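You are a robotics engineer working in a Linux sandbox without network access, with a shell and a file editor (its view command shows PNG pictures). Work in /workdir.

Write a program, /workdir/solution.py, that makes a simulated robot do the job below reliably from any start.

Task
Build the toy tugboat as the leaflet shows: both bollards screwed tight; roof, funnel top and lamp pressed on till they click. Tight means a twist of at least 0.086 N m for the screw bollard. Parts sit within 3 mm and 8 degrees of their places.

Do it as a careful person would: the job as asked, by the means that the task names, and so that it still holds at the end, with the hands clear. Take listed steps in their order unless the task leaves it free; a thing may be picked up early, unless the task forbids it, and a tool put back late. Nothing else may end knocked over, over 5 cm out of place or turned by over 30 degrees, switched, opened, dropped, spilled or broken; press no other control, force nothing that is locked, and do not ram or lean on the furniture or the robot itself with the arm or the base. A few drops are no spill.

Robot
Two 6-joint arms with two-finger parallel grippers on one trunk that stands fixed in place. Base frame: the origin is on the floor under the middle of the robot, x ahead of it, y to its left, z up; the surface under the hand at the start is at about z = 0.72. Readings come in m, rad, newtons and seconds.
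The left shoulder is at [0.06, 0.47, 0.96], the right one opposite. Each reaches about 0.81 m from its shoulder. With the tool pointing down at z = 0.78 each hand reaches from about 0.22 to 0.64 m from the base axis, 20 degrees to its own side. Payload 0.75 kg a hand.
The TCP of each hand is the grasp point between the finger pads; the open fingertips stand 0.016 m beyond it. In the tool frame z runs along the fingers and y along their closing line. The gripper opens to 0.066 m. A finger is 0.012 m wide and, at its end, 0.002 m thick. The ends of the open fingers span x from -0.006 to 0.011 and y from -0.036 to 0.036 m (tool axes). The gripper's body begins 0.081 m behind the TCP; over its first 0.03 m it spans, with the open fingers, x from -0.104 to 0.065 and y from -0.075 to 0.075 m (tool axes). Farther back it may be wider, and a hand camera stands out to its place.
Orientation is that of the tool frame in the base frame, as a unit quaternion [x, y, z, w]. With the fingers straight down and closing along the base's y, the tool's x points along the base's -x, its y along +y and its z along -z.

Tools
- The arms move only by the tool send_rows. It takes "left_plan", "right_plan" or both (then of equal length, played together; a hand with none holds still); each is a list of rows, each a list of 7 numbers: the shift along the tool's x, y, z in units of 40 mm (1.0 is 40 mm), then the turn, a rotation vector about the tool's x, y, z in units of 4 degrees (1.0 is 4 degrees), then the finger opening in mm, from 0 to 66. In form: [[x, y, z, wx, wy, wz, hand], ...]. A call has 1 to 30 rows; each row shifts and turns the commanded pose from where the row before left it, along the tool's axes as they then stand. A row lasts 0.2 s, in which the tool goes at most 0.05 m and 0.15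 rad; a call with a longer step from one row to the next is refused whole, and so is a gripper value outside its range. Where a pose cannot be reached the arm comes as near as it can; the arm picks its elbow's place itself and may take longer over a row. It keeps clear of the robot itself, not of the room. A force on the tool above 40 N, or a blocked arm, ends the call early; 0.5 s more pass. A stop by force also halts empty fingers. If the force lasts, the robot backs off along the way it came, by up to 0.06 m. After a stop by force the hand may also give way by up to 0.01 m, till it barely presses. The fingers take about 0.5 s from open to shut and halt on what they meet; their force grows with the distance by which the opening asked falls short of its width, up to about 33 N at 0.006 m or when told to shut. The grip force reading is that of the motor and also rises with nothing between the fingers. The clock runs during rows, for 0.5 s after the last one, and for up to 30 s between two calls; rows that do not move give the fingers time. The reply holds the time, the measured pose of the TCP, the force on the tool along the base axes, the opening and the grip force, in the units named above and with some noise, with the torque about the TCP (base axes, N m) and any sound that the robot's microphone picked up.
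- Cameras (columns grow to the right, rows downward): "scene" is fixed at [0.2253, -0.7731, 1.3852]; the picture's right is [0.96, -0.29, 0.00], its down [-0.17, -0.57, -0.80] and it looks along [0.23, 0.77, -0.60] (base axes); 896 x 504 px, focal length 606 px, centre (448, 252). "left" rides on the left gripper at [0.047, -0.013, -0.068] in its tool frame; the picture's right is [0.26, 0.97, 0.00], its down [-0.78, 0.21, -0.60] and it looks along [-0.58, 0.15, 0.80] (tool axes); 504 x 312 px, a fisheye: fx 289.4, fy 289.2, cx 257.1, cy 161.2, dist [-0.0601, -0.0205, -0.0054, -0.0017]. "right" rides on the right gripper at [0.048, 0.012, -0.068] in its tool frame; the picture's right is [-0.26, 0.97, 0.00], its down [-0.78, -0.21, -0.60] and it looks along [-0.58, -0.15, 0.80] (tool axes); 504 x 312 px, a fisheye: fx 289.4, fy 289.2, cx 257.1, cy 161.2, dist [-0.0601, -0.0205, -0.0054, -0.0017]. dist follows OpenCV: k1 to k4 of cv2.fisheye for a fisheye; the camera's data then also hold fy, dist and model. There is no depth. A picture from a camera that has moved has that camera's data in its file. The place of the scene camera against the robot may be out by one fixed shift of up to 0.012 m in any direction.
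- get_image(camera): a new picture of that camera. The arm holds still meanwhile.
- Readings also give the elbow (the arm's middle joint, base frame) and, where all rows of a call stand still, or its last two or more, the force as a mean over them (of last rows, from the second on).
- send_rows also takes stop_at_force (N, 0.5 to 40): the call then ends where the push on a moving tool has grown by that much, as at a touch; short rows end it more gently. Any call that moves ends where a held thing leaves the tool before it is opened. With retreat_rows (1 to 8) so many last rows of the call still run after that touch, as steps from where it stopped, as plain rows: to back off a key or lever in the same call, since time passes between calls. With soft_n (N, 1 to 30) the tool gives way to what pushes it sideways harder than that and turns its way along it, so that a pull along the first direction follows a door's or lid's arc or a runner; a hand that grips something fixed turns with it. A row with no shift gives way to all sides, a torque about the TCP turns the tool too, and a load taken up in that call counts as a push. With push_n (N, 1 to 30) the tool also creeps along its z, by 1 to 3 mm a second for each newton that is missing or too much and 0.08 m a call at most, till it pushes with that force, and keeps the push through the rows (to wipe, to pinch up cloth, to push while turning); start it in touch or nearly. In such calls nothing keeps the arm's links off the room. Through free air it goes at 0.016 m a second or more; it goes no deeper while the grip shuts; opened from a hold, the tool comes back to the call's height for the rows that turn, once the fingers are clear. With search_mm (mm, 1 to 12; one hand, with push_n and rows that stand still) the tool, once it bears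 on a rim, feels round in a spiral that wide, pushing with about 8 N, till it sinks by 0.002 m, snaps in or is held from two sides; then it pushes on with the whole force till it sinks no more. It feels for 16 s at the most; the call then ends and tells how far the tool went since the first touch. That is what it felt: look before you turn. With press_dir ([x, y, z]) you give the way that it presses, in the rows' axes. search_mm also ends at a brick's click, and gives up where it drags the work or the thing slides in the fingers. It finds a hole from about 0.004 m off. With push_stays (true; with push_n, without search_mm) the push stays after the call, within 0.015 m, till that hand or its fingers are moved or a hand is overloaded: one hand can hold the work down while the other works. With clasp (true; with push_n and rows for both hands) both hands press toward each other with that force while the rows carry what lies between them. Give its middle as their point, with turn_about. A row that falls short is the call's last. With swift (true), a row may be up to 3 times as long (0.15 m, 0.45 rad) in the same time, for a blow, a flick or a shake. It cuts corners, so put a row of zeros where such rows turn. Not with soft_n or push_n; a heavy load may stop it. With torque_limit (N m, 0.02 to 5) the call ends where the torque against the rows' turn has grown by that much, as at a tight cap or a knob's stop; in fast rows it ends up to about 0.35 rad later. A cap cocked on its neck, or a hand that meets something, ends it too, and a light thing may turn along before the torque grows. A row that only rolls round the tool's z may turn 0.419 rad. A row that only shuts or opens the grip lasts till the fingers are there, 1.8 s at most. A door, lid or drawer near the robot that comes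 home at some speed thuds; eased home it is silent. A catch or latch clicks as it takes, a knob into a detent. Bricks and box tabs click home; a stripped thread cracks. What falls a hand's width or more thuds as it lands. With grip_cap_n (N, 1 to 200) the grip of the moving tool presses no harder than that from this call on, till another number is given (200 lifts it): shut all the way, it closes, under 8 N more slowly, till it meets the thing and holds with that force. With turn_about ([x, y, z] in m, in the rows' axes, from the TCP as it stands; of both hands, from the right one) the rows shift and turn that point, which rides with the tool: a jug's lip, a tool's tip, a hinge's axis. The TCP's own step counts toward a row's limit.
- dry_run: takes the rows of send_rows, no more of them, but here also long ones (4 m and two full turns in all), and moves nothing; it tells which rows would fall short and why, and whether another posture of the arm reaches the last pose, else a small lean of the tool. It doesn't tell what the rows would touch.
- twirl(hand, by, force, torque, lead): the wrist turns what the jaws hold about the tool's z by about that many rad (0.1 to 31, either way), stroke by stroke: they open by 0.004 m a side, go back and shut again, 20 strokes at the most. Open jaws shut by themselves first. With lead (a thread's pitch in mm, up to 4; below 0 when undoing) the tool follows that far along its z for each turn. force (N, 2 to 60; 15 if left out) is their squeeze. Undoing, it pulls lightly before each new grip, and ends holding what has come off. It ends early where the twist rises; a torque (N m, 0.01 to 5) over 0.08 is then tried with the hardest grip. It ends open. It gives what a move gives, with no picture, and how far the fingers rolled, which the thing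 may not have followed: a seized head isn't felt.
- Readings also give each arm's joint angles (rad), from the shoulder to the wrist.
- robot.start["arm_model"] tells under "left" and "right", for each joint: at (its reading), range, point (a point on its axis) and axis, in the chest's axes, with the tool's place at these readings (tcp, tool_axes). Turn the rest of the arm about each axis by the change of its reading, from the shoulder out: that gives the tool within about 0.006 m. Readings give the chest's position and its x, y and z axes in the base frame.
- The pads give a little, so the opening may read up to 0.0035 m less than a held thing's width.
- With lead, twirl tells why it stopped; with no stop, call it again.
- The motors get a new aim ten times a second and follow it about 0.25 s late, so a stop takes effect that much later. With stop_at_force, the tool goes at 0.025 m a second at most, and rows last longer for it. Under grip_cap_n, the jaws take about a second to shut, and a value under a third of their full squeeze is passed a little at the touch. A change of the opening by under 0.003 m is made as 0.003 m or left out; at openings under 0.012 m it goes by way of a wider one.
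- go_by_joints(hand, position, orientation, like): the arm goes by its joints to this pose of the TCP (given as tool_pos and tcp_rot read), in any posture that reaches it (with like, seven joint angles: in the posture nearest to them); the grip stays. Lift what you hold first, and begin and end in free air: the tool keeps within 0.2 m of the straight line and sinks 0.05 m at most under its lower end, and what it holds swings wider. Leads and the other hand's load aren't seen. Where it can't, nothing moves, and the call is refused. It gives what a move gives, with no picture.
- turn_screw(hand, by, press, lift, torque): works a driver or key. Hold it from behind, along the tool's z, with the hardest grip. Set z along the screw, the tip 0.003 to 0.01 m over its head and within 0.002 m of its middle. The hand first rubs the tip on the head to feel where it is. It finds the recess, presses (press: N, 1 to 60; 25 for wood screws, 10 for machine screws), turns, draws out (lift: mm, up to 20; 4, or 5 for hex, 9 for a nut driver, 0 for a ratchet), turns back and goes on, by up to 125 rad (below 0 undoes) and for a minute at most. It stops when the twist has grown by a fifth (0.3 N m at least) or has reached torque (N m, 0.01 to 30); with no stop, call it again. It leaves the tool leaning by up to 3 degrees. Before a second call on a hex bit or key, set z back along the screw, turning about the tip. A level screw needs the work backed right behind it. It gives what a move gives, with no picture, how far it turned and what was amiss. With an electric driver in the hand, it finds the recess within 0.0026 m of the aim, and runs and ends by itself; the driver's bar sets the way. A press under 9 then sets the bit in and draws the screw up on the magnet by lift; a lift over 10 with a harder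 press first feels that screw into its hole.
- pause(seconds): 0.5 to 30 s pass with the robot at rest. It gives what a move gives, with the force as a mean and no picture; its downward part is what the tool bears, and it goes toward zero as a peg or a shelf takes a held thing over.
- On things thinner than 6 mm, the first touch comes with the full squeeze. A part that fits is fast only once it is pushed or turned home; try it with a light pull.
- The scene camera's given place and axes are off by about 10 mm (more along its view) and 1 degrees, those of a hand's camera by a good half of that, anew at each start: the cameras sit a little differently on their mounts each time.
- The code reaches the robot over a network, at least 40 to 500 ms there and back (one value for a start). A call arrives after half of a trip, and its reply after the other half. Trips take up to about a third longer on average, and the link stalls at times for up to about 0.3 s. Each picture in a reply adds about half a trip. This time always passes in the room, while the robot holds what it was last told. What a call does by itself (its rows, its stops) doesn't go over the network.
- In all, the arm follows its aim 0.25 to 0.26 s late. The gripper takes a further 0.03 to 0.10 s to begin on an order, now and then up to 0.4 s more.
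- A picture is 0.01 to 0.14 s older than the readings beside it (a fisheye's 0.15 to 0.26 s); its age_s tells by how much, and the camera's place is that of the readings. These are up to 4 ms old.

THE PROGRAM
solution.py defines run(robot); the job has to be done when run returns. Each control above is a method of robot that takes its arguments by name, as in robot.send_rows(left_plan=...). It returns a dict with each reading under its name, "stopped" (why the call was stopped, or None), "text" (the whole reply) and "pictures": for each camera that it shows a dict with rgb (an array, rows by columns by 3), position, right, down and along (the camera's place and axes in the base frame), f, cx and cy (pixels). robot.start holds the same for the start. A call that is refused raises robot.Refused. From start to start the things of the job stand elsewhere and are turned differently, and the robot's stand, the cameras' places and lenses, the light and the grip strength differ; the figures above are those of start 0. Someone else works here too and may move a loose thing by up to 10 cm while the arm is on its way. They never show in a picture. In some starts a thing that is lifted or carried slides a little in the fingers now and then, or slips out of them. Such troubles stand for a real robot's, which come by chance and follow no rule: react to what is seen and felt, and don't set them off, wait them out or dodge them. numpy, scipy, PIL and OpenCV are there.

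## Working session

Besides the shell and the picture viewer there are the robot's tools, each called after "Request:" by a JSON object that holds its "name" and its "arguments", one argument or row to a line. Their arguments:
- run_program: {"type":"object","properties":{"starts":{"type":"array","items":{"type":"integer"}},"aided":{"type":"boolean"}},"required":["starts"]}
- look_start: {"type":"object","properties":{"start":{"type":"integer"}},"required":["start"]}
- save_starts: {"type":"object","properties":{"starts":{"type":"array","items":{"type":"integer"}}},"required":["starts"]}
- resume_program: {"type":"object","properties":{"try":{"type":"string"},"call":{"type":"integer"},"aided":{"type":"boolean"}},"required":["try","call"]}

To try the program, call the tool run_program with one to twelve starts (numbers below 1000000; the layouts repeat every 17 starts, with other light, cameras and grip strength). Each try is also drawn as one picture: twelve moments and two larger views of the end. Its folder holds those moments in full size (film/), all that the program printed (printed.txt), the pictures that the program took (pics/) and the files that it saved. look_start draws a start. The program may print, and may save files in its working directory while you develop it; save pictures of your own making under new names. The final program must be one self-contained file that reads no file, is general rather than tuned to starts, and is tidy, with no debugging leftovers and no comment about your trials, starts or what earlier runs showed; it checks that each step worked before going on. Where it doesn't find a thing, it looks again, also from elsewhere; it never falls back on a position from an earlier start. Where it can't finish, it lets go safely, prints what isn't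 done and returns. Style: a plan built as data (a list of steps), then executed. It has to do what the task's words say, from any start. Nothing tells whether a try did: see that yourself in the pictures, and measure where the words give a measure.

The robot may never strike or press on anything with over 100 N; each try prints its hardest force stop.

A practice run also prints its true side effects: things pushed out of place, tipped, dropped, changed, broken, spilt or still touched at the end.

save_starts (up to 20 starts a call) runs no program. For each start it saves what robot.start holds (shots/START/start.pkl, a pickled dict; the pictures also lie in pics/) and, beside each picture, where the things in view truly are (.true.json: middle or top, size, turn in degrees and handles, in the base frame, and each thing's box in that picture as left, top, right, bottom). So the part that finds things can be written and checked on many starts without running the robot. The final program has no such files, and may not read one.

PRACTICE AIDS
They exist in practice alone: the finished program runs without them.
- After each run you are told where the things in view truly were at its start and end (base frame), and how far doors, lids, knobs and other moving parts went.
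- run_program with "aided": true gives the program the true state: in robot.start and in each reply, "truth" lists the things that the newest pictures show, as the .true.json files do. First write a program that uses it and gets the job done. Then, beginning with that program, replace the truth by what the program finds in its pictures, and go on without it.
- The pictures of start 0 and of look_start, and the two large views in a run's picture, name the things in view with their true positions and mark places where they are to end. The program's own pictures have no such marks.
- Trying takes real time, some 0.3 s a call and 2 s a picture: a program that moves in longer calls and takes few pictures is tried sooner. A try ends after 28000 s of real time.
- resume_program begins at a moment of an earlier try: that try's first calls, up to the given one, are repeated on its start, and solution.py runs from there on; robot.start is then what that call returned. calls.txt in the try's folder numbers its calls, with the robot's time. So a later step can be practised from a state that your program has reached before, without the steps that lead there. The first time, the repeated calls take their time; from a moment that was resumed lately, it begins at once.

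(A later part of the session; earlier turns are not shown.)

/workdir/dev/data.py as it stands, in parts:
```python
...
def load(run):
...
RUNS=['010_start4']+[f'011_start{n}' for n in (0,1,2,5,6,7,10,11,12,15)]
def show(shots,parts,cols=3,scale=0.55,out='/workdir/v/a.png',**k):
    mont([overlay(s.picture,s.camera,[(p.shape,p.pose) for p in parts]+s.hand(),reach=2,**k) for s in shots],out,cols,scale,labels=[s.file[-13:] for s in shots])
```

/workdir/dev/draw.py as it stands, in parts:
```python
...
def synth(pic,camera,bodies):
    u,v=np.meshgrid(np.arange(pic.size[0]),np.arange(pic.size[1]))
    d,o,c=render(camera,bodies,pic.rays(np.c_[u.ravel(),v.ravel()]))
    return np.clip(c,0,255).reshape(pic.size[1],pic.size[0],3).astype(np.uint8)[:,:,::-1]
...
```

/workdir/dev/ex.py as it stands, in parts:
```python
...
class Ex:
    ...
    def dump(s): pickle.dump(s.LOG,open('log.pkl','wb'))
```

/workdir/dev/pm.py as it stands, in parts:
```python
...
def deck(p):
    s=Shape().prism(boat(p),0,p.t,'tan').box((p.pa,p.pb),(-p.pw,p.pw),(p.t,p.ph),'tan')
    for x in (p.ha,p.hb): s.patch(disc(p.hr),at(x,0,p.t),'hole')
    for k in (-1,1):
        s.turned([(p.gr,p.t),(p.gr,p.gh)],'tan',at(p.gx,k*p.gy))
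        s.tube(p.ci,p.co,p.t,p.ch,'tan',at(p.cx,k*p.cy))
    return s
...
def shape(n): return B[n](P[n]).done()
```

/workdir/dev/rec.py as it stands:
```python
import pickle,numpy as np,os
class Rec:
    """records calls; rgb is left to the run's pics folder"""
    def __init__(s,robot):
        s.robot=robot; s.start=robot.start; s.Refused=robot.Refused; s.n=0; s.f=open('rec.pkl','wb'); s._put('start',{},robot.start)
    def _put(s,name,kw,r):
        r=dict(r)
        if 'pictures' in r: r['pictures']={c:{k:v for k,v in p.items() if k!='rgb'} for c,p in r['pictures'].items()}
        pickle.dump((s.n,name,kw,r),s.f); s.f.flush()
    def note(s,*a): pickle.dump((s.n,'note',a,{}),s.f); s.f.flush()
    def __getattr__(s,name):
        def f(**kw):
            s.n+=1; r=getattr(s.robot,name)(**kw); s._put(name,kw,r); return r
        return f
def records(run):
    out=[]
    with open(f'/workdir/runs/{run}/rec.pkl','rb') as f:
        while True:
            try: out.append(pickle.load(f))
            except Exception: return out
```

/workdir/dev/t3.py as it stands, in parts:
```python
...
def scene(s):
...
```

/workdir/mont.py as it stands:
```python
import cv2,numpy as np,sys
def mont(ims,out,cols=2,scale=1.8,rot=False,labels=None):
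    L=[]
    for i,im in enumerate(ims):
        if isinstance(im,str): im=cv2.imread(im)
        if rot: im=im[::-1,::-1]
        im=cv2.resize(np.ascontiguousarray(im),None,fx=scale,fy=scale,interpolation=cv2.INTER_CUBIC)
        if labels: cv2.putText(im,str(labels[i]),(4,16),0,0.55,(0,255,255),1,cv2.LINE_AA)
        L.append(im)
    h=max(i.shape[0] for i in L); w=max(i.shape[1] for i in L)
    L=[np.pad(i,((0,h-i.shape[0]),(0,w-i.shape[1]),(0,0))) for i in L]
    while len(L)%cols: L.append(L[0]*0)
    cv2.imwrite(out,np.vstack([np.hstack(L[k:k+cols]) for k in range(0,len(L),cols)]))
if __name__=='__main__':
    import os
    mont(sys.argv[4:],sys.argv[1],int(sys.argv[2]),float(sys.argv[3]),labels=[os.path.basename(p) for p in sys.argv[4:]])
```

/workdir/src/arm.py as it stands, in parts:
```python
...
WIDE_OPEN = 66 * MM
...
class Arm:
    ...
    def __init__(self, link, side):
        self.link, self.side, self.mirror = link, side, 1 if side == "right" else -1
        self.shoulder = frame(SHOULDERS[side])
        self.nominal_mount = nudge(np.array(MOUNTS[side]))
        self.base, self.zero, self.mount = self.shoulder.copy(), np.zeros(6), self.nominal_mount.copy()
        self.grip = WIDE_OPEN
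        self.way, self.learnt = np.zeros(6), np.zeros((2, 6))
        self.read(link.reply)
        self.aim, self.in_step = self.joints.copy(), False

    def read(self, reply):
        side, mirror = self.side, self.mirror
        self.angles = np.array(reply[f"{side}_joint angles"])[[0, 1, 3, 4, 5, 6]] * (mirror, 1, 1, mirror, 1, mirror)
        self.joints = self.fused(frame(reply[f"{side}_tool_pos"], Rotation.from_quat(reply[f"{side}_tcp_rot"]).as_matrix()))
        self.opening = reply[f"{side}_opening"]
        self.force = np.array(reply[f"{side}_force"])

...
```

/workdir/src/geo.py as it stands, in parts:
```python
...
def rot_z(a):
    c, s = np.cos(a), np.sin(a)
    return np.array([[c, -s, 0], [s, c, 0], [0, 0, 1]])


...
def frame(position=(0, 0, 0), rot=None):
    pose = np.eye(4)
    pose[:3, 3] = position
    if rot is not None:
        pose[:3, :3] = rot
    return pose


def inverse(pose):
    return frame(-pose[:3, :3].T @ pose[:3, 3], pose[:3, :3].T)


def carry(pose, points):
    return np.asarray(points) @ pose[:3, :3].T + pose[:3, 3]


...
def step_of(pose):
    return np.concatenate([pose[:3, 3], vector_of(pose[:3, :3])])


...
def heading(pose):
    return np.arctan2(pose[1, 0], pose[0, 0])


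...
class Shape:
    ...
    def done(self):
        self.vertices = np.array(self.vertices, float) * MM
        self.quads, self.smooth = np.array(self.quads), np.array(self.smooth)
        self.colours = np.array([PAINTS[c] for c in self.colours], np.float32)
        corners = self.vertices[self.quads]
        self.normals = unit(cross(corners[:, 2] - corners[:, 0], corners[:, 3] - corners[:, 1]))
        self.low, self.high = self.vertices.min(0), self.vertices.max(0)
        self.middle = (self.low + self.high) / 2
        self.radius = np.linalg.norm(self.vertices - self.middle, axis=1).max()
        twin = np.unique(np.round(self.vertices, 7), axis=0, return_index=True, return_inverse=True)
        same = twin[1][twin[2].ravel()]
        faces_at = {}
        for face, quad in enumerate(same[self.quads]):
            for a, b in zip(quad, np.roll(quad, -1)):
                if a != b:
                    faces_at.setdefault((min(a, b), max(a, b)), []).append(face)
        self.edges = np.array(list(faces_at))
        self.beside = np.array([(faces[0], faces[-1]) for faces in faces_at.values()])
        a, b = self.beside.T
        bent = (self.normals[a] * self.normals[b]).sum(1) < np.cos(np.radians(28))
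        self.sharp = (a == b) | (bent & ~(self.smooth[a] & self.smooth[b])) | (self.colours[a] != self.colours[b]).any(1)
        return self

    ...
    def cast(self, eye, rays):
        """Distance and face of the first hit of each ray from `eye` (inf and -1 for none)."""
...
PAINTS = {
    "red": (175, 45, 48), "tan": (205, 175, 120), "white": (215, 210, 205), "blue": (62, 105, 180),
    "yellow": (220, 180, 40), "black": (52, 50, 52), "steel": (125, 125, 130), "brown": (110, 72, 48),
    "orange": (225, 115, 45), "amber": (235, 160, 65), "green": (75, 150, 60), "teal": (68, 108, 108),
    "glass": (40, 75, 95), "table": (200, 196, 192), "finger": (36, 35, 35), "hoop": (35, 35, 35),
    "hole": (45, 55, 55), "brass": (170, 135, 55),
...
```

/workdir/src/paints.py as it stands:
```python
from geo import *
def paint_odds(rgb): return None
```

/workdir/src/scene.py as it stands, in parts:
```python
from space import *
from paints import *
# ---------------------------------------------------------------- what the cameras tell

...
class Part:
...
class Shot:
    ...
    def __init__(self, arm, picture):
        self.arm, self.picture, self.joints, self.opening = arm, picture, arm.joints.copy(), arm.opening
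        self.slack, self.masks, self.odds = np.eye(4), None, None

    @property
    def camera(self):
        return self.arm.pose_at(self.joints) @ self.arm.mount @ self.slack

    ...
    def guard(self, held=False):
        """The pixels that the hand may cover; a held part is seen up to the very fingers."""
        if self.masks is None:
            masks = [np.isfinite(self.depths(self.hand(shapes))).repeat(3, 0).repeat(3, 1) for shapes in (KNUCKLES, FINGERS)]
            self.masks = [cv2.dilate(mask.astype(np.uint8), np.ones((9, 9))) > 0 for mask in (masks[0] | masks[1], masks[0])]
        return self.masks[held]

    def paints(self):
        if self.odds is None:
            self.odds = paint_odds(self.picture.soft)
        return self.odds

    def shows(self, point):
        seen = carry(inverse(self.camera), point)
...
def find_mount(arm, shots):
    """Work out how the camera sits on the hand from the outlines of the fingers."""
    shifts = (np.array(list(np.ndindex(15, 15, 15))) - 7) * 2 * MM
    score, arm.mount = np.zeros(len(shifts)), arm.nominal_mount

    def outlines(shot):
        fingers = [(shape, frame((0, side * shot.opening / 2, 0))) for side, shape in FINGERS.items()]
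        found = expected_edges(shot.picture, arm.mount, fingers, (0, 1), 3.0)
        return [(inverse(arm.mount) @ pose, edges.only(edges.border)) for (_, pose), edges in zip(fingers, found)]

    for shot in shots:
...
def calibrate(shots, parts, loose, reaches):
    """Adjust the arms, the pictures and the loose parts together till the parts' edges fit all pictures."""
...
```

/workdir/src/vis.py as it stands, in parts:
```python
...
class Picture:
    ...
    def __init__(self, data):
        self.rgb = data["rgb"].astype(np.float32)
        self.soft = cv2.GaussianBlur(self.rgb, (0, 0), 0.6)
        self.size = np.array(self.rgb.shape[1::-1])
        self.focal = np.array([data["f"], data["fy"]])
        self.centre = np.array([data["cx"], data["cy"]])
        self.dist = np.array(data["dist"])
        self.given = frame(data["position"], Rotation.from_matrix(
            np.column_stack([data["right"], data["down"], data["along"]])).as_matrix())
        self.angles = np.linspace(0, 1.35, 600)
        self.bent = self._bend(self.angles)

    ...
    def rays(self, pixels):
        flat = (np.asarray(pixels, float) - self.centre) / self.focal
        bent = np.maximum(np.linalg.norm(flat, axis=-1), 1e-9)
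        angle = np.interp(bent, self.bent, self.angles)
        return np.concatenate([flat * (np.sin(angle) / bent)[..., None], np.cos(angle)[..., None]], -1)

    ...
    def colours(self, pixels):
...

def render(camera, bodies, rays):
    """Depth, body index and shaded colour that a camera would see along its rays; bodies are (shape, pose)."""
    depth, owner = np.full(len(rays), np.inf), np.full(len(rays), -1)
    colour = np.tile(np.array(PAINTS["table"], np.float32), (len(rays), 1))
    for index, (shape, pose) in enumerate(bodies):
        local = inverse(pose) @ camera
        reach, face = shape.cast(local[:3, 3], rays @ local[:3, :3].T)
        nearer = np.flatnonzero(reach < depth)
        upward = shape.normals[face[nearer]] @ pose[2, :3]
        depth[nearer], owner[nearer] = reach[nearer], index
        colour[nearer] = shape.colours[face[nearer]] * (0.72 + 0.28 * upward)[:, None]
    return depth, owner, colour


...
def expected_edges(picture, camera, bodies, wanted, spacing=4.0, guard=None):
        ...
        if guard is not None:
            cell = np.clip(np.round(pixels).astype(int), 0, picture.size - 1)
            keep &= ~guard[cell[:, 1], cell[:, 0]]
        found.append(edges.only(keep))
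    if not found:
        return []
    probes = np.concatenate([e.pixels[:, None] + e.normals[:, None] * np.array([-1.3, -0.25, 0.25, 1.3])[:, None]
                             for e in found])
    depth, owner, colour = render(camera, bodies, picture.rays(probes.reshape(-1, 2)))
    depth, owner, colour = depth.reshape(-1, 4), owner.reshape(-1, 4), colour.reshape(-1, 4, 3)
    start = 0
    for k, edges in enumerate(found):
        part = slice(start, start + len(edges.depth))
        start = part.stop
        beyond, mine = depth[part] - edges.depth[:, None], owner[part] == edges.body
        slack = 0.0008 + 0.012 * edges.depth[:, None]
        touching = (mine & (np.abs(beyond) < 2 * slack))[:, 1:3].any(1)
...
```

```bash
cd /workdir; python3 - <<'E'
s=open('src/scene.py').read()
s=s.replace("shifts = (np.array(list(np.ndindex(15, 15, 15))) - 7) * 2 * MM","shifts = (np.array(list(np.ndindex(15, 15, 19))) - (7, 7, 9)) * (2, 2, 2.5) * MM")
open('src/scene.py','w').write(s)
E
cat >> dev/data.py <<'E'
NAMES={'toy tug deck':DECK_PLATE,'toy tug cabin':CABIN_BOX,'ballast weight':WEIGHT,'wheelhouse':WHEELHOUSE,'red funnel ring':RED_RING,'white funnel ring':WHITE_RING,'toy mast':MAST,'pennant':PENNANT,'life ring':LIFE_RING,'toy barrel':BARREL,'paddle wheel':WHEEL,'screw bollard':BOLLARD,'wheelhouse roof':ROOF_PLATE}
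def truth_parts(T):
    P=[]
    for t in T:
        k=NAMES.get(t['name'])
        if k is None: continue
        pose=frame((*t['centre'][:2],BOARD_TOP),rot_z(np.radians(t['yaw'])))@k.rests[0]
        if k is PENNANT: pose=pose@frame((0.0125,0,0),rot_z(np.pi))
        P.append(Part(k,pose))
    return P
E
cat > dev/t16.py <<'E'
from data import *
for run in RUNS:
    arms,shots,T=load(run); t=time.time()
    for a in arms.values(): find_mount(a,[s for s in shots if s.arm is a][:4])
    P=truth_parts(T); deck=[p for p in P if p.kind is DECK_PLATE][0]; d=deck.pose[:3,3]
    h=d+(0.154,-0.013,0) if 'start7' not in run else np.array([0.459,-0.128,BOARD_TOP])
    hull=Part(HULL,frame(h,rot_z(np.radians(-89.6)))); P=[hull]+P
    for a in arms.values():
        S=[s for s in shots if s.arm is a]
        q=calibrate(S[:5],P,[],(30,20,12,8,5)); q=calibrate(S,P,[],(14,8,5))
    q=calibrate(shots,P,P,(5,3,2,2))
    print(run,round(time.time()-t),q.min().round(2),np.median(q).round(2),'slack',np.array([step_of(s.slack) for s in shots]).std(0)/U,(hull.pose[:2,3]-deck.pose[:2,3])/MM,np.degrees(heading(hull.pose)).round(1))
    for a in arms.values(): print('    ',step_of(inverse(a.shoulder)@a.base)/U,np.degrees(a.zero))
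    pickle.dump(({k:(a.base,a.zero,a.mount) for k,a in arms.items()},[s.slack for s in shots],[(p.kind.name,p.pose) for p in P]),open(f'/workdir/runs/{run}/cal.pkl','wb'))
    if 'start6' in run: show([shots[i] for i in (0,1,2,5,9,20)],P,2,0.8)
E
cd dev; python3 t16.py
```

```text
010_start4 4 0.48 0.69 slack [0.15 0.2  0.22 0.08 0.07 0.06] [154.83 -12.73] -90.0
     [ 1.85 -0.99  0.05  0.24 -0.27 -0.47] [-0.    0.43 -0.07  1.33  0.4  -1.45]
     [ 2.59  0.05 -0.6  -0.1  -0.19  0.19] [ 0.    0.08  0.13 -0.51  0.94 -2.09]
011_start0 5 0.39 0.66 slack [0.14 0.14 0.18 0.05 0.05 0.04] [154.65 -12.62] -89.9
     [ 0.18 -3.2  -0.27  0.41 -0.53 -1.46] [-0.    0.55  0.04  4.58 -0.22 -1.8 ]
     [-1.08 -1.04 -0.77 -0.01 -0.08  0.02] [ 0.   -0.06  0.06  0.44 -0.    2.11]
011_start1 4 0.5 0.67 slack [0.2  0.28 0.24 0.1  0.11 0.13] [154.63 -13.57] -90.3
     [ 2.14  0.45  0.81  0.3  -0.85 -0.19] [-0.    0.94  0.24 -0.38  1.09 -1.02]
     [-0.02  2.57  0.06 -0.06 -0.36  0.51] [ 0.    0.38 -0.23 -2.36 -0.39 -1.42]
011_start2 5 0.52 0.67 slack [0.15 0.18 0.21 0.09 0.08 0.08] [154.76 -12.72] -90.0
     [ 2.69  1.82 -0.14  0.15 -0.13  0.4 ] [ 0.    0.41 -0.24 -1.48  1.52 -2.08]
     [ 3.53 -1.64  1.32  0.4   0.02 -0.52] [-0.    0.12 -0.16  1.83  1.42 -3.96]
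011_start5 5 0.44 0.65 slack [0.15 0.16 0.28 0.07 0.1  0.08] [154.69 -12.68] -90.0
     [ 0.03 -2.83  0.78  0.17  0.16 -0.95] [-0.   -0.04 -0.05  3.28  0.09 -2.3 ]
     [ 0.76  0.8  -0.9   0.05 -0.19  0.8 ] [ 0.   -0.08 -0.18 -2.02  0.89 -0.85]
011_start6 4 0.5 0.7 slack [0.13 0.12 0.14 0.05 0.04 0.05] [154.76 -12.61] -89.9
     [-2.83  1.46 -0.87  0.06 -0.15  0.81] [ 0.    0.32 -0.31 -2.57 -0.83  2.13]
     [ 3.21  1.1  -0.22 -0.3   0.44  0.93] [ 0.   -0.33 -0.17 -2.68  1.4   6.08]
011_start7 4 0.53 0.64 slack [0.07 0.12 0.15 0.04 0.04 0.04] [185.04 -47.23] -89.6
     [-3.14 -3.62  0.41  0.23 -0.13 -0.4 ] [-0.    0.17  0.14  2.22 -1.79  0.72]
     [ 3.64  1.42  0.74 -0.32 -0.24  1.11] [ 0.    0.16  0.33 -2.55  1.82  0.54]
011_start10 4 0.04 0.32 slack [0.11 0.08 0.08 0.04 0.07 0.05] [154.65 -13.67] -90.4
     [-3.51  2.65 -0.95  0.18  0.37  2.14] [ 0.   -0.42  2.09 -4.84 -1.   -0.39]
     [ 2.49  3.77 -0.66 -0.16 -0.58  1.13] [ 0.    0.3   0.17 -4.32 -0.07  1.15]
011_start11 5 0.49 0.66 slack [0.16 0.15 0.19 0.08 0.08 0.06] [154.65 -13.76] -90.3
     [ 5.64  1.68 -1.2   0.18  0.42 -0.59] [-0.   -0.19 -0.45  0.75  3.02  1.74]
     [-3.66  2.1   0.13 -0.28 -0.21 -0.54] [-0.    0.3  -0.06  0.66 -1.82 -0.5 ]
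011_start12 5 0.48 0.64 slack [0.17 0.17 0.15 0.06 0.06 0.08] [154.68 -12.22] -89.9
     [-4.87 -4.65 -2.31  0.24  0.45 -1.31] [-0.   -0.18 -0.85  4.79 -0.87  0.25]
     [-3.77  0.89  0.28 -0.05  0.53  0.58] [ 0.   -0.05 -0.72 -1.23 -0.5  -2.66]
011_start15 5 0.38 0.68 slack [0.08 0.12 0.12 0.04 0.05 0.04] [154.68 -12.81] -90.1
     [ 4.87  1.73 -0.37  0.11 -0.01 -0.21] [-0.    0.1  -0.09 -0.17  2.08  0.42]
     [ 2.06 -2.15 -0.45  0.19 -0.12 -0.64] [-0.    0.22 -0.33  1.98  1.46 -0.7 ]
```

View /workdir/v/a.png

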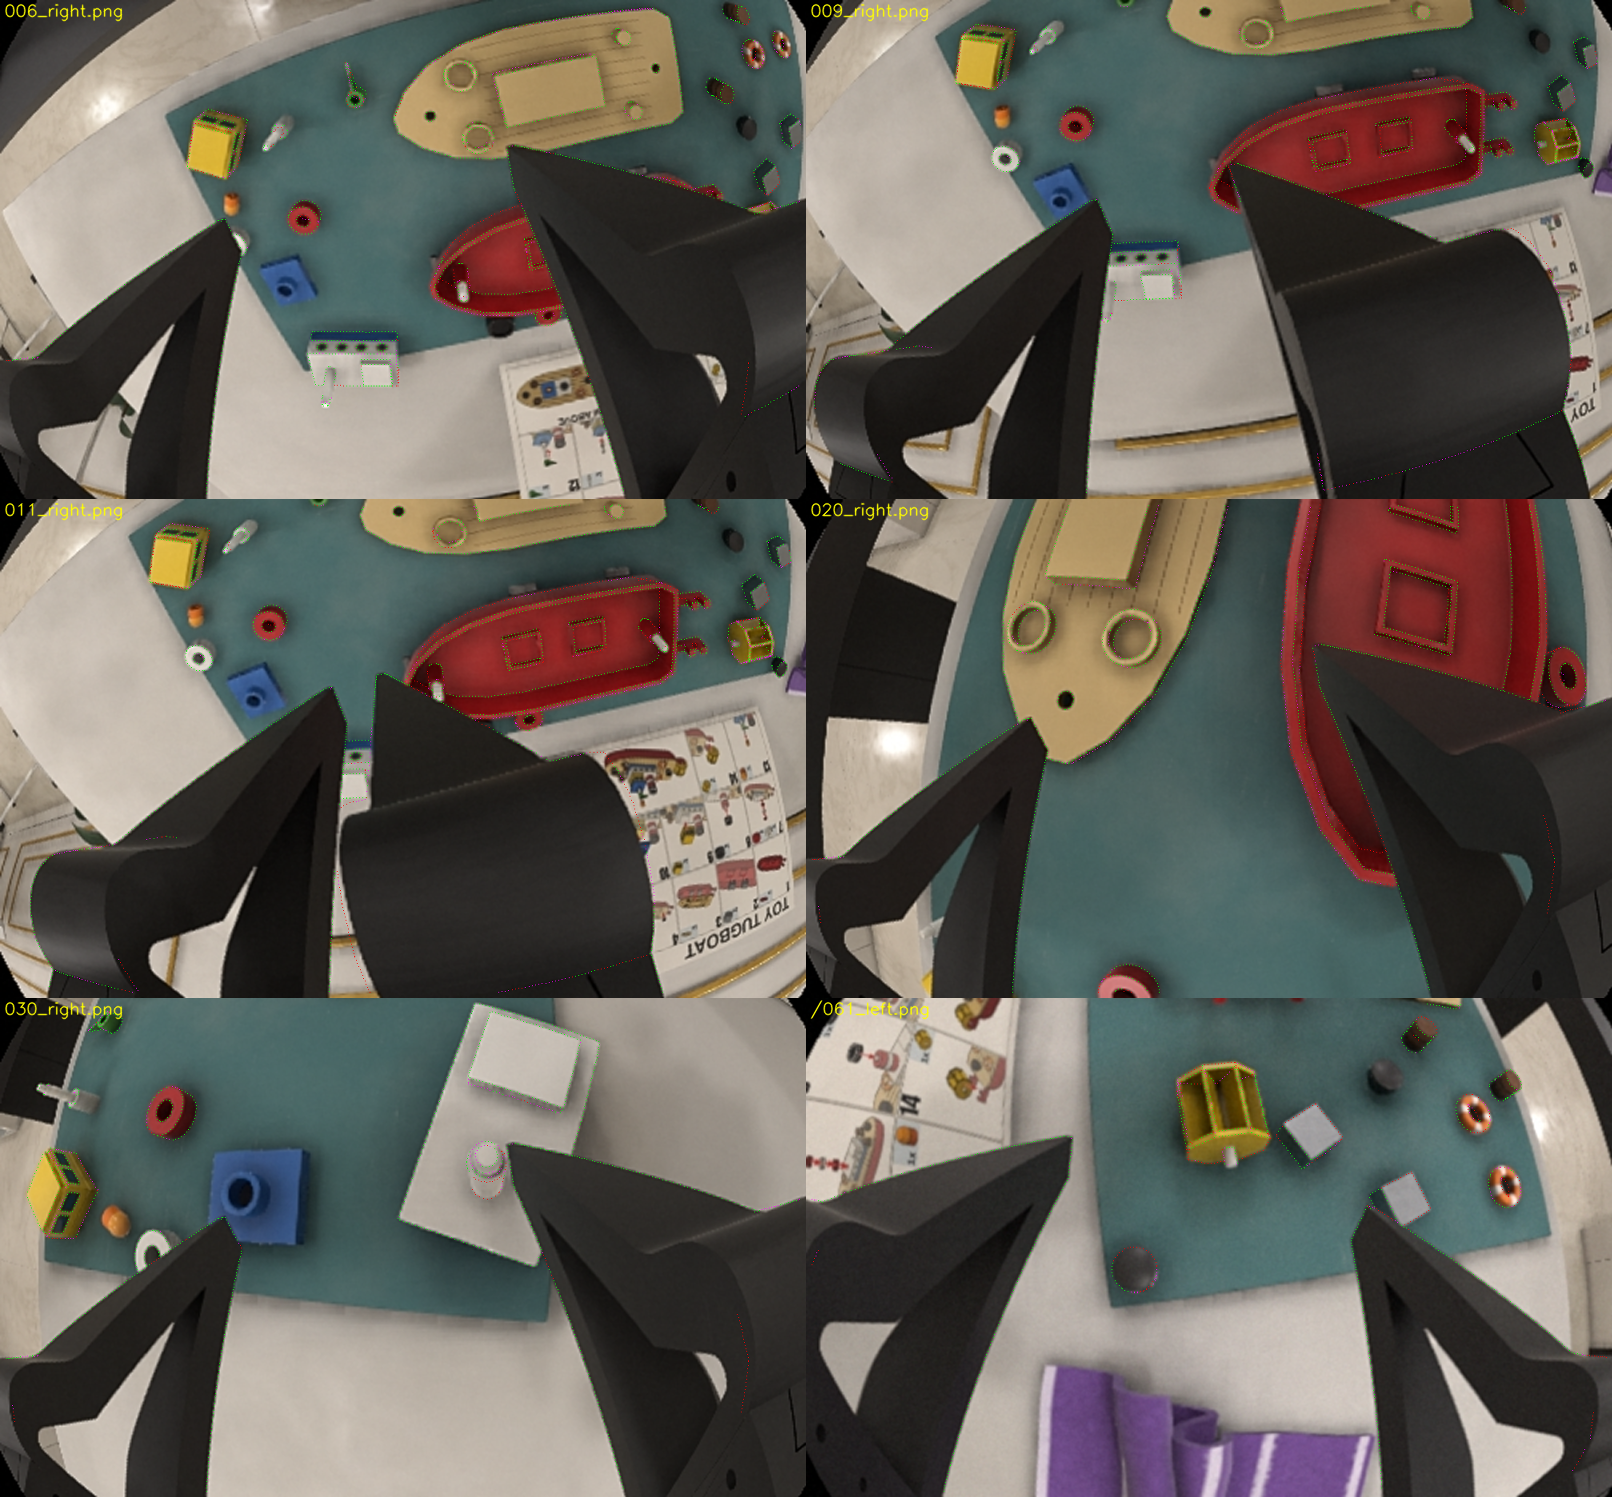

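```bash
cd /workdir; cat >> dev/data.py <<'E'
KINDS={k.name:k for k in KIT+[HULL,DECK_PLATE,BOARD]}
def loadcal(run):
    arms,shots,T=load(run); A,S,P=pickle.load(open(f'/workdir/runs/{run}/cal.pkl','rb'))
    for k,a in arms.items(): a.base,a.zero,a.mount=A[k]
    for s,x in zip(shots,S): s.slack=x
    return arms,shots,[Part(KINDS[n],p) for n,p in P]
E
cat > dev/t17.py <<'E'
from data import *
names=list(PAINTS); cols=np.array([PAINTS[n] for n in names],np.float32)
D={}; G=[]
for run in RUNS:
    if 'start10' in run: continue
    arms,shots,P=loadcal(run); hull=P[0]
    board=Part(BOARD,hull.pose@frame((-0.018,-0.059,0)))
    gs=[]
    for s in shots:
        pic=s.picture; rgb=pic.soft
        teal=(rgb[...,1]>1.25*rgb[...,0])&(rgb[...,2]>1.15*rgb[...,0])&(rgb[...,2]<1.3*rgb[...,1])&(rgb[...,1]>45)
        med=np.median(rgb[teal],0); gs.append(np.r_[med,teal.mean()*100])
        u,v=np.meshgrid(np.arange(0,504,2),np.arange(0,312,2)); rays=pic.rays(np.c_[u.ravel(),v.ravel()])
        depth=np.full(len(rays),np.inf); lab=np.full(len(rays),-1); own=np.full(len(rays),-1); up=np.zeros(len(rays))
        for i,p in enumerate(P+[board]):
            local=inverse(p.pose)@s.camera; r,f=p.shape.cast(local[:3,3],rays@local[:3,:3].T); n=np.flatnonzero(r<depth)
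            depth[n]=r[n]; lab[n]=np.abs(p.shape.colours[f[n]][:,None]-cols).sum(2).argmin(1); own[n]=i; up[n]=p.shape.normals[f[n]]@p.pose[2,:3]
        W=s.camera[:3,3]+(rays@s.camera[:3,:3].T)*((0.72-s.camera[2,3])/np.minimum((rays@s.camera[:3,:3].T)[:,2],-1e-3))[:,None]
        b=carry(inverse(board.pose),W); lab[(lab<0)&(np.abs(b[:,0])<0.39)&(b[:,1]>-0.185)&(b[:,1]<0.21)]=names.index('table')
        L=lab.reshape(u.shape).astype(np.float32); ok=(cv2.erode(L,np.ones((3,3)))==cv2.dilate(L,np.ones((3,3))))&~s.guard()[::2,::2]&(L>=0)&(depth.reshape(u.shape)<0.45)|((L==names.index('table'))&~s.guard()[::2,::2])
        c=(rgb[::2,::2]*(np.array(PAINTS['teal'])/med))[ok]; l=lab[ok.ravel()]; o=own[ok.ravel()]; uu=up[ok.ravel()]
        for k in np.unique(l):
            for j in np.unique(o[l==k]):
                m=(l==k)&(o==j); nm=(names[k],(P+[board])[j].kind.name)
                for t,mm in (('top',m&(uu>0.7)),('side',m&(uu<=0.7))):
                    x=c[mm]
                    if len(x): D.setdefault(nm+(t,),[]).append(x[np.random.rand(len(x))<min(1,60/len(x))])
    gs=np.array(gs); print(run,gs[:12].mean(0),gs[:12].std(0),gs[12:].mean(0),gs[12:].std(0),gs[:,3].min())
D={k:np.concatenate(v) for k,v in D.items()}; pickle.dump(D,open('colours.pkl','wb'))
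for k in sorted(D):
    x=np.log(D[k]+8); f=np.c_[x.mean(1),x[:,0]-x[:,1],x[:,2]-x[:,1]]
    print(k,len(x),np.median(D[k],0).round(),'L',np.percentile(f[:,0],(5,50,95)),'rg',np.percentile(f[:,1],(5,50,95)),'bg',np.percentile(f[:,2],(5,50,95)))
E
cd dev; python3 t17.py
```

```text
010_start4 [64.94 86.35 83.62 18.43] [4.03 4.75 4.58 4.11] [70.35 96.04 95.08 22.76] [4.79 6.28 6.55 5.69] 13.645960520960521
011_start0 [69.88 94.84 89.88 21.77] [4.05 5.41 5.14 4.34] [72.87 95.58 90.39 19.36] [3.55 4.71 4.56 4.32] 12.89237382987383
011_start1 [63.85 86.6  85.48 19.96] [3.7  5.   4.94 5.37] [ 75.38 101.66  99.8   20.72] [2.65 3.79 3.69 5.92] 11.595060032560033
011_start2 [64.67 92.23 96.58 19.48] [4.52 6.38 6.87 6.46] [64.75 87.68 86.57 21.  ] [3.9  5.32 5.23 7.27] 8.608058608058608
011_start5 [76.78 97.35 89.92  1.89] [3.66 4.67 4.34 1.09] [63.39 88.05 85.89 21.4 ] [3.6  4.96 4.97 6.94] 0.7230616605616605
011_start6 [68.9  93.8  91.96 19.58] [4.98 6.87 7.02 5.69] [ 79.53 107.56 106.51  21.6 ] [3.33 4.77 4.83 5.38] 9.107270044770045
011_start7 [ 72.1  100.59 102.49  21.79] [5.   6.38 6.39 7.84] [66.3  93.46 94.2  23.31] [3.6  4.9  4.94 7.85] 10.519052706552706
011_start11 [ 82.68 118.82 119.89  21.85] [4.47 6.44 6.53 5.48] [ 78.42 107.62 107.83  22.65] [5.29 7.39 7.33 6.12] 10.826210826210826
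011_start12 [64.58 92.24 95.36 21.12] [4.17 5.82 6.1  6.59] [67.6  92.67 92.01 22.05] [5.13 7.2  7.17 6.07] 11.836080586080586
011_start15 [64.16 89.47 88.81 22.15] [2.1  3.12 3.15 6.73] [67.91 89.35 86.72 19.21] [4.17 5.56 5.31 6.78] 8.962912087912088
('black', 'bollard', 'side') 566 [24. 31. 31.] L [3.27 3.61 4.  ] rg [-0.33 -0.22 -0.13] bg [-0.05 -0.01  0.03]
('black', 'bollard', 'top') 2931 [54. 60. 59.] L [3.98 4.19 4.56] rg [-0.13 -0.09 -0.06] bg [-0.04 -0.01  0.01]
('blue', 'cabin', 'side') 912 [24. 55. 90.] L [3.82 4.06 4.26] rg [-0.77 -0.7  -0.56] bg [0.37 0.44 0.48]
('blue', 'roof', 'side') 102 [29. 57. 95.] L [3.31 4.15 4.48] rg [-0.74 -0.55 -0.39] bg [0.34 0.44 0.55]
('blue', 'roof', 'top') 161 [ 60. 105. 165.] L [2.24 4.7  5.07] rg [-0.54 -0.45 -0.07] bg [0.17 0.4  0.48]
('brown', 'barrel', 'side') 653 [64. 49. 33.] L [3.68 4.   4.23] rg [0.13 0.23 0.27] bg [-0.39 -0.34 -0.23]
('brown', 'barrel', 'top') 5042 [100.  80.  59.] L [4.26 4.46 4.59] rg [0.15 0.2  0.25] bg [-0.34 -0.27 -0.19]
('glass', 'cabin', 'side') 60 [23. 43. 51.] L [3.66 3.8  4.08] rg [-0.66 -0.54 -0.21] bg [-0.03  0.14  0.22]
('glass', 'wheelhouse', 'side') 394 [22. 47. 57.] L [3.55 3.87 4.05] rg [-0.7  -0.58 -0.25] bg [0.04 0.15 0.24]
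('green', 'pennant', 'side') 1059 [33. 72. 30.] L [3.14 3.91 4.42] rg [-0.85 -0.67 -0.53] bg [-1.21 -0.76 -0.58]
('green', 'pennant', 'top') 301 [ 77. 136.  70.] L [4.31 4.59 4.79] rg [-0.59 -0.52 -0.44] bg [-0.72 -0.6  -0.44]
('hole', 'deck', 'top') 149 [26. 35. 26.] L [3.13 3.65 3.85] rg [-0.33 -0.16  0.04] bg [-0.45 -0.18 -0.02]
('orange', 'life ring', 'side') 1877 [130.  91.  48.] L [3.96 4.53 5.17] rg [-0.09  0.39  0.55] bg [-0.88 -0.5  -0.04]
('orange', 'life ring', 'top') 3883 [192. 131.  76.] L [4.61 4.89 5.42] rg [-0.09  0.36  0.48] bg [-0.79 -0.47 -0.04]
('red', 'hull', 'side') 13226 [103.  26.  26.] L [3.38 3.93 4.35] rg [0.62 1.19 1.63] bg [-0.04  0.01  0.1 ]
('red', 'hull', 'top') 13216 [138.  51.  50.] L [3.98 4.37 4.85] rg [0.4  0.9  1.09] bg [-0.04 -0.01  0.02]
('red', 'red funnel ring', 'side') 4120 [76. 23. 24.] L [2.99 3.78 4.29] rg [0.67 0.97 1.48] bg [-0.06  0.01  0.06]
('red', 'red funnel ring', 'top') 6125 [159.  60.  60.] L [4.27 4.52 4.92] rg [0.43 0.85 1.02] bg [-0.03 -0.    0.02]
('steel', 'ballast weight', 'side') 4179 [36. 57. 59.] L [3.86 4.06 4.57] rg [-0.47 -0.37 -0.19] bg [-0.03  0.02  0.04]
('steel', 'ballast weight', 'top') 7689 [118. 135. 134.] L [4.73 4.92 5.25] rg [-0.16 -0.13 -0.09] bg [-0.04 -0.    0.02]
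('table', 'board', 'side') 14212 [168. 186. 179.] L [4.84 5.22 5.35] rg [-0.17 -0.11 -0.07] bg [-0.05 -0.04 -0.02]
('tan', 'deck', 'side') 9297 [113. 104.  66.] L [4.17 4.61 4.97] rg [0.02 0.07 0.18] bg [-0.54 -0.42 -0.34]
('tan', 'deck', 'top') 11940 [178. 175. 124.] L [4.79 5.1  5.27] rg [-0.    0.02  0.05] bg [-0.37 -0.33 -0.26]
('teal', 'board', 'side') 34 [60. 98. 98.] L [4.27 4.51 4.67] rg [-0.48 -0.45 -0.41] bg [-0.01  0.01  0.03]
('teal', 'board', 'top') 14362 [ 68. 107. 108.] L [4.26 4.61 4.75] rg [-0.46 -0.42 -0.33] bg [-0.02  0.    0.02]
('white', 'cabin', 'side') 3509 [151. 169. 162.] L [4.84 5.12 5.35] rg [-0.14 -0.11 -0.07] bg [-0.06 -0.04 -0.02]
('white', 'cabin', 'top') 3482 [191. 212. 204.] L [5.07 5.35 5.52] rg [-0.12 -0.1  -0.07] bg [-0.05 -0.04 -0.02]
('white', 'hull', 'side') 1223 [163. 181. 175.] L [4.81 5.2  5.43] rg [-0.12 -0.09 -0.05] bg [-0.07 -0.03 -0.02]
('white', 'hull', 'top') 492 [202. 226. 219.] L [5.26 5.41 5.53] rg [-0.12 -0.11 -0.08] bg [-0.04 -0.03 -0.02]
('white', 'mast', 'side') 1913 [121. 137. 131.] L [4.54 4.92 5.23] rg [-0.15 -0.12 -0.08] bg [-0.08 -0.05 -0.03]
('white', 'mast', 'top') 507 [143. 161. 156.] L [4.92 5.08 5.24] rg [-0.13 -0.11 -0.08] bg [-0.06 -0.04 -0.02]
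('white', 'paddle wheel', 'side') 29 [146. 161. 151.] L [4.74 5.07 5.23] rg [-0.11 -0.1  -0.08] bg [-0.1  -0.06 -0.03]
('white', 'paddle wheel', 'top') 264 [151. 168. 157.] L [4.71 5.12 5.33] rg [-0.12 -0.09 -0.07] bg [-0.1  -0.06 -0.03]
('white', 'white funnel ring', 'side') 1554 [ 94. 107. 103.] L [4.11 4.69 5.13] rg [-0.15 -0.12 -0.07] bg [-0.07 -0.04 -0.02]
('white', 'white funnel ring', 'top') 2429 [203. 228. 221.] L [5.17 5.42 5.54] rg [-0.13 -0.11 -0.08] bg [-0.04 -0.03 -0.02]
('yellow', 'paddle wheel', 'side') 4804 [119. 109.  21.] L [3.64 4.31 4.69] rg [0.03 0.08 0.16] bg [-2.21 -1.43 -0.92]
('yellow', 'paddle wheel', 'top') 4277 [121. 110.  23.] L [3.65 4.34 4.92] rg [0.03 0.08 0.14] bg [-2.02 -1.31 -0.79]
('yellow', 'wheelhouse', 'side') 3411 [132. 123.  30.] L [4.07 4.47 4.79] rg [0.01 0.06 0.11] bg [-1.57 -1.23 -0.8 ]
('yellow', 'wheelhouse', 'top') 5664 [205. 195.  52.] L [4.69 4.92 5.15] rg [0.02 0.05 0.07] bg [-1.35 -1.17 -0.78]
```

```bash
cd /workdir; python3 - <<'E'
s=open('src/geo.py').read()
s=s.replace('''        self.colours = np.array([PAINTS[c] for c in self.colours], np.float32)''','''        self.paints = np.array([HUE_OF.get(c, -1) for c in self.colours])
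        self.colours = np.array([PAINTS[c] for c in self.colours], np.float32)''')
s+='''

# How each paint shows in a picture that is balanced on the board: mean and spread of the
# log brightness, of log red over green and of log blue over green.
HUES = {
    "teal": (4.53, 0.24, -0.42, 0.06, 0.0, 0.035), "red": (4.15, 0.45, 0.95, 0.33, 0.0, 0.07),
    "tan": (4.95, 0.3, 0.04, 0.05, -0.36, 0.07), "white": (5.2, 0.28, -0.11, 0.04, -0.04, 0.03),
    "steel": (4.92, 0.17, -0.135, 0.04, 0.0, 0.028), "black": (4.0, 0.36, -0.13, 0.08, -0.01, 0.04),
    "brown": (4.3, 0.25, 0.2, 0.07, -0.29, 0.08), "orange": (4.75, 0.32, 0.4, 0.14, -0.65, 0.22),
    "yellow": (4.5, 0.45, 0.07, 0.06, -1.3, 0.38), "blue": (4.4, 0.45, -0.55, 0.14, 0.42, 0.09),
    "green": (4.15, 0.45, -0.6, 0.14, -0.68, 0.22),
}
HUE_OF = {name: k for k, name in enumerate(HUES)}
HUE_OF["amber"] = HUE_OF["orange"]
'''
open('src/geo.py','w').write(s)
s=open('src/vis.py').read()
s=s.replace('''        self.rgb = data["rgb"].astype(np.float32)
        self.soft = cv2.GaussianBlur(self.rgb, (0, 0), 0.6)
        self.size = np.array(self.rgb.shape[1::-1])''','''        self.soft = cv2.GaussianBlur(data["rgb"].astype(np.float32), (0, 0), 0.6)
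        self.size = np.array(self.soft.shape[1::-1])
        self.odds = None''')
s=s.replace('''

def render(camera''','''
    def board_colour(self):
        """The colour in which the board shows, or None if too little of it does."""
        pixels = self.soft[::3, ::3].reshape(-1, 3)
        tint = np.log(pixels[:, ::2] + 8) - np.log(pixels[:, 1:2] + 8)
        board = (tint[:, 0] < -0.14) & (np.abs(tint[:, 1]) < 0.16) & (pixels[:, 1] > 50)
        if board.mean() < 0.02:
            return None
        board = (np.abs(tint - np.median(tint[board], 0)).max(1) < 0.07) & (pixels[:, 1] > 50)
        return np.median(pixels[board], 0)

    def sort_hues(self, board):
        """Work out for every other pixel how likely each paint is."""
        logs = np.log(cv2.resize(self.soft, None, fx=0.5, fy=0.5, interpolation=cv2.INTER_AREA) * (PAINTS["teal"] / board) + 8)
        features = np.stack([logs.mean(2), logs[..., 0] - logs[..., 1], logs[..., 2] - logs[..., 1]], -1)[:, :, None]
        table = np.array(list(HUES.values()), np.float32)
        distance = (((features.astype(np.float32) - table[:, 0::2]) / table[:, 1::2]) ** 2).sum(3)
        odds = (1 + distance / 8) ** -5.5 / table[:, 1::2].prod(1) ** 0.5
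        self.odds = (255 * odds / (odds.sum(2, keepdims=True) + 0.02)).astype(np.uint8)

    def hues(self, pixels):
        cell = np.clip((pixels + 0.5) / 2, 0, self.size // 2 - 1).astype(int)
        return self.odds[cell[..., 1], cell[..., 0]]


def render(camera''')
s=s.replace('''"""Depth, body index and shaded colour that a camera would see along its rays; bodies are (shape, pose)."""
    depth, owner = np.full(len(rays), np.inf), np.full(len(rays), -1)''','''"""Depth, body index, shaded colour and hue that a camera would see along its rays; bodies are (shape, pose)."""
    depth, owner, hue = np.full(len(rays), np.inf), np.full(len(rays), -1), np.full(len(rays), -1)''')
s=s.replace("depth[nearer], owner[nearer] = reach[nearer], index","depth[nearer], owner[nearer], hue[nearer] = reach[nearer], index, shape.paints[face[nearer]]")
s=s.replace("    return depth, owner, colour\n","    return depth, owner, colour, hue\n").replace("depth, owner, colour = render(","depth, owner, colour, _ = render(")
open('src/vis.py','w').write(s)
s=open('dev/draw.py').read().replace("pic.rgb","pic.soft").replace("d,o,c=render","d,o,c,_=render"); open('dev/draw.py','w').write(s)

s=open('src/scene.py').read()
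s=s.replace("from paints import *\n","")
s=s.replace('''        self.slack, self.masks, self.odds = np.eye(4), None, None
''','''        self.slack, self.masks = np.eye(4), None
        board = picture.board_colour()
        arm.board_colour = arm.board_colour if board is None else board
        picture.sort_hues(arm.board_colour)
''')
s=s.replace('''    def paints(self):
        if self.odds is None:
            self.odds = paint_odds(self.picture.soft)
        return self.odds

''','')
open('src/scene.py','w').write(s)
s=open('src/arm.py').read()
s=s.replace("        self.grip = WIDE_OPEN\n","        self.grip, self.board_colour = WIDE_OPEN, np.array(PAINTS[\"teal\"], float)\n")
open('src/arm.py','w').write(s)
E
rm src/paints.py
cat > dev/t18.py <<'E'
from data import *
pal=np.array([(60,120,120),(220,30,30),(220,190,130),(255,255,255),(130,130,200),(0,0,0),(120,60,20),(255,130,0),(255,255,0),(0,80,255),(0,220,0)])[:,::-1]
ims=[]
for run,ii in (('011_start5',(1,8,22)),('011_start6',(0,9,20)),('011_start11',(10,11,21))):
    arms,shots,P=loadcal(run)
    for i in ii:
        o=shots[i].picture.odds/255.; ims.append(np.clip(o@pal+(1-o.sum(2,keepdims=True))*np.array([255,0,255]),0,255).astype(np.uint8))
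mont(ims,'../v/a.png',3,2)
E
cd dev; time python3 t18.py
```

```text
real	0m1.923s
user	0m1.975s
sys	0m0.149s
```

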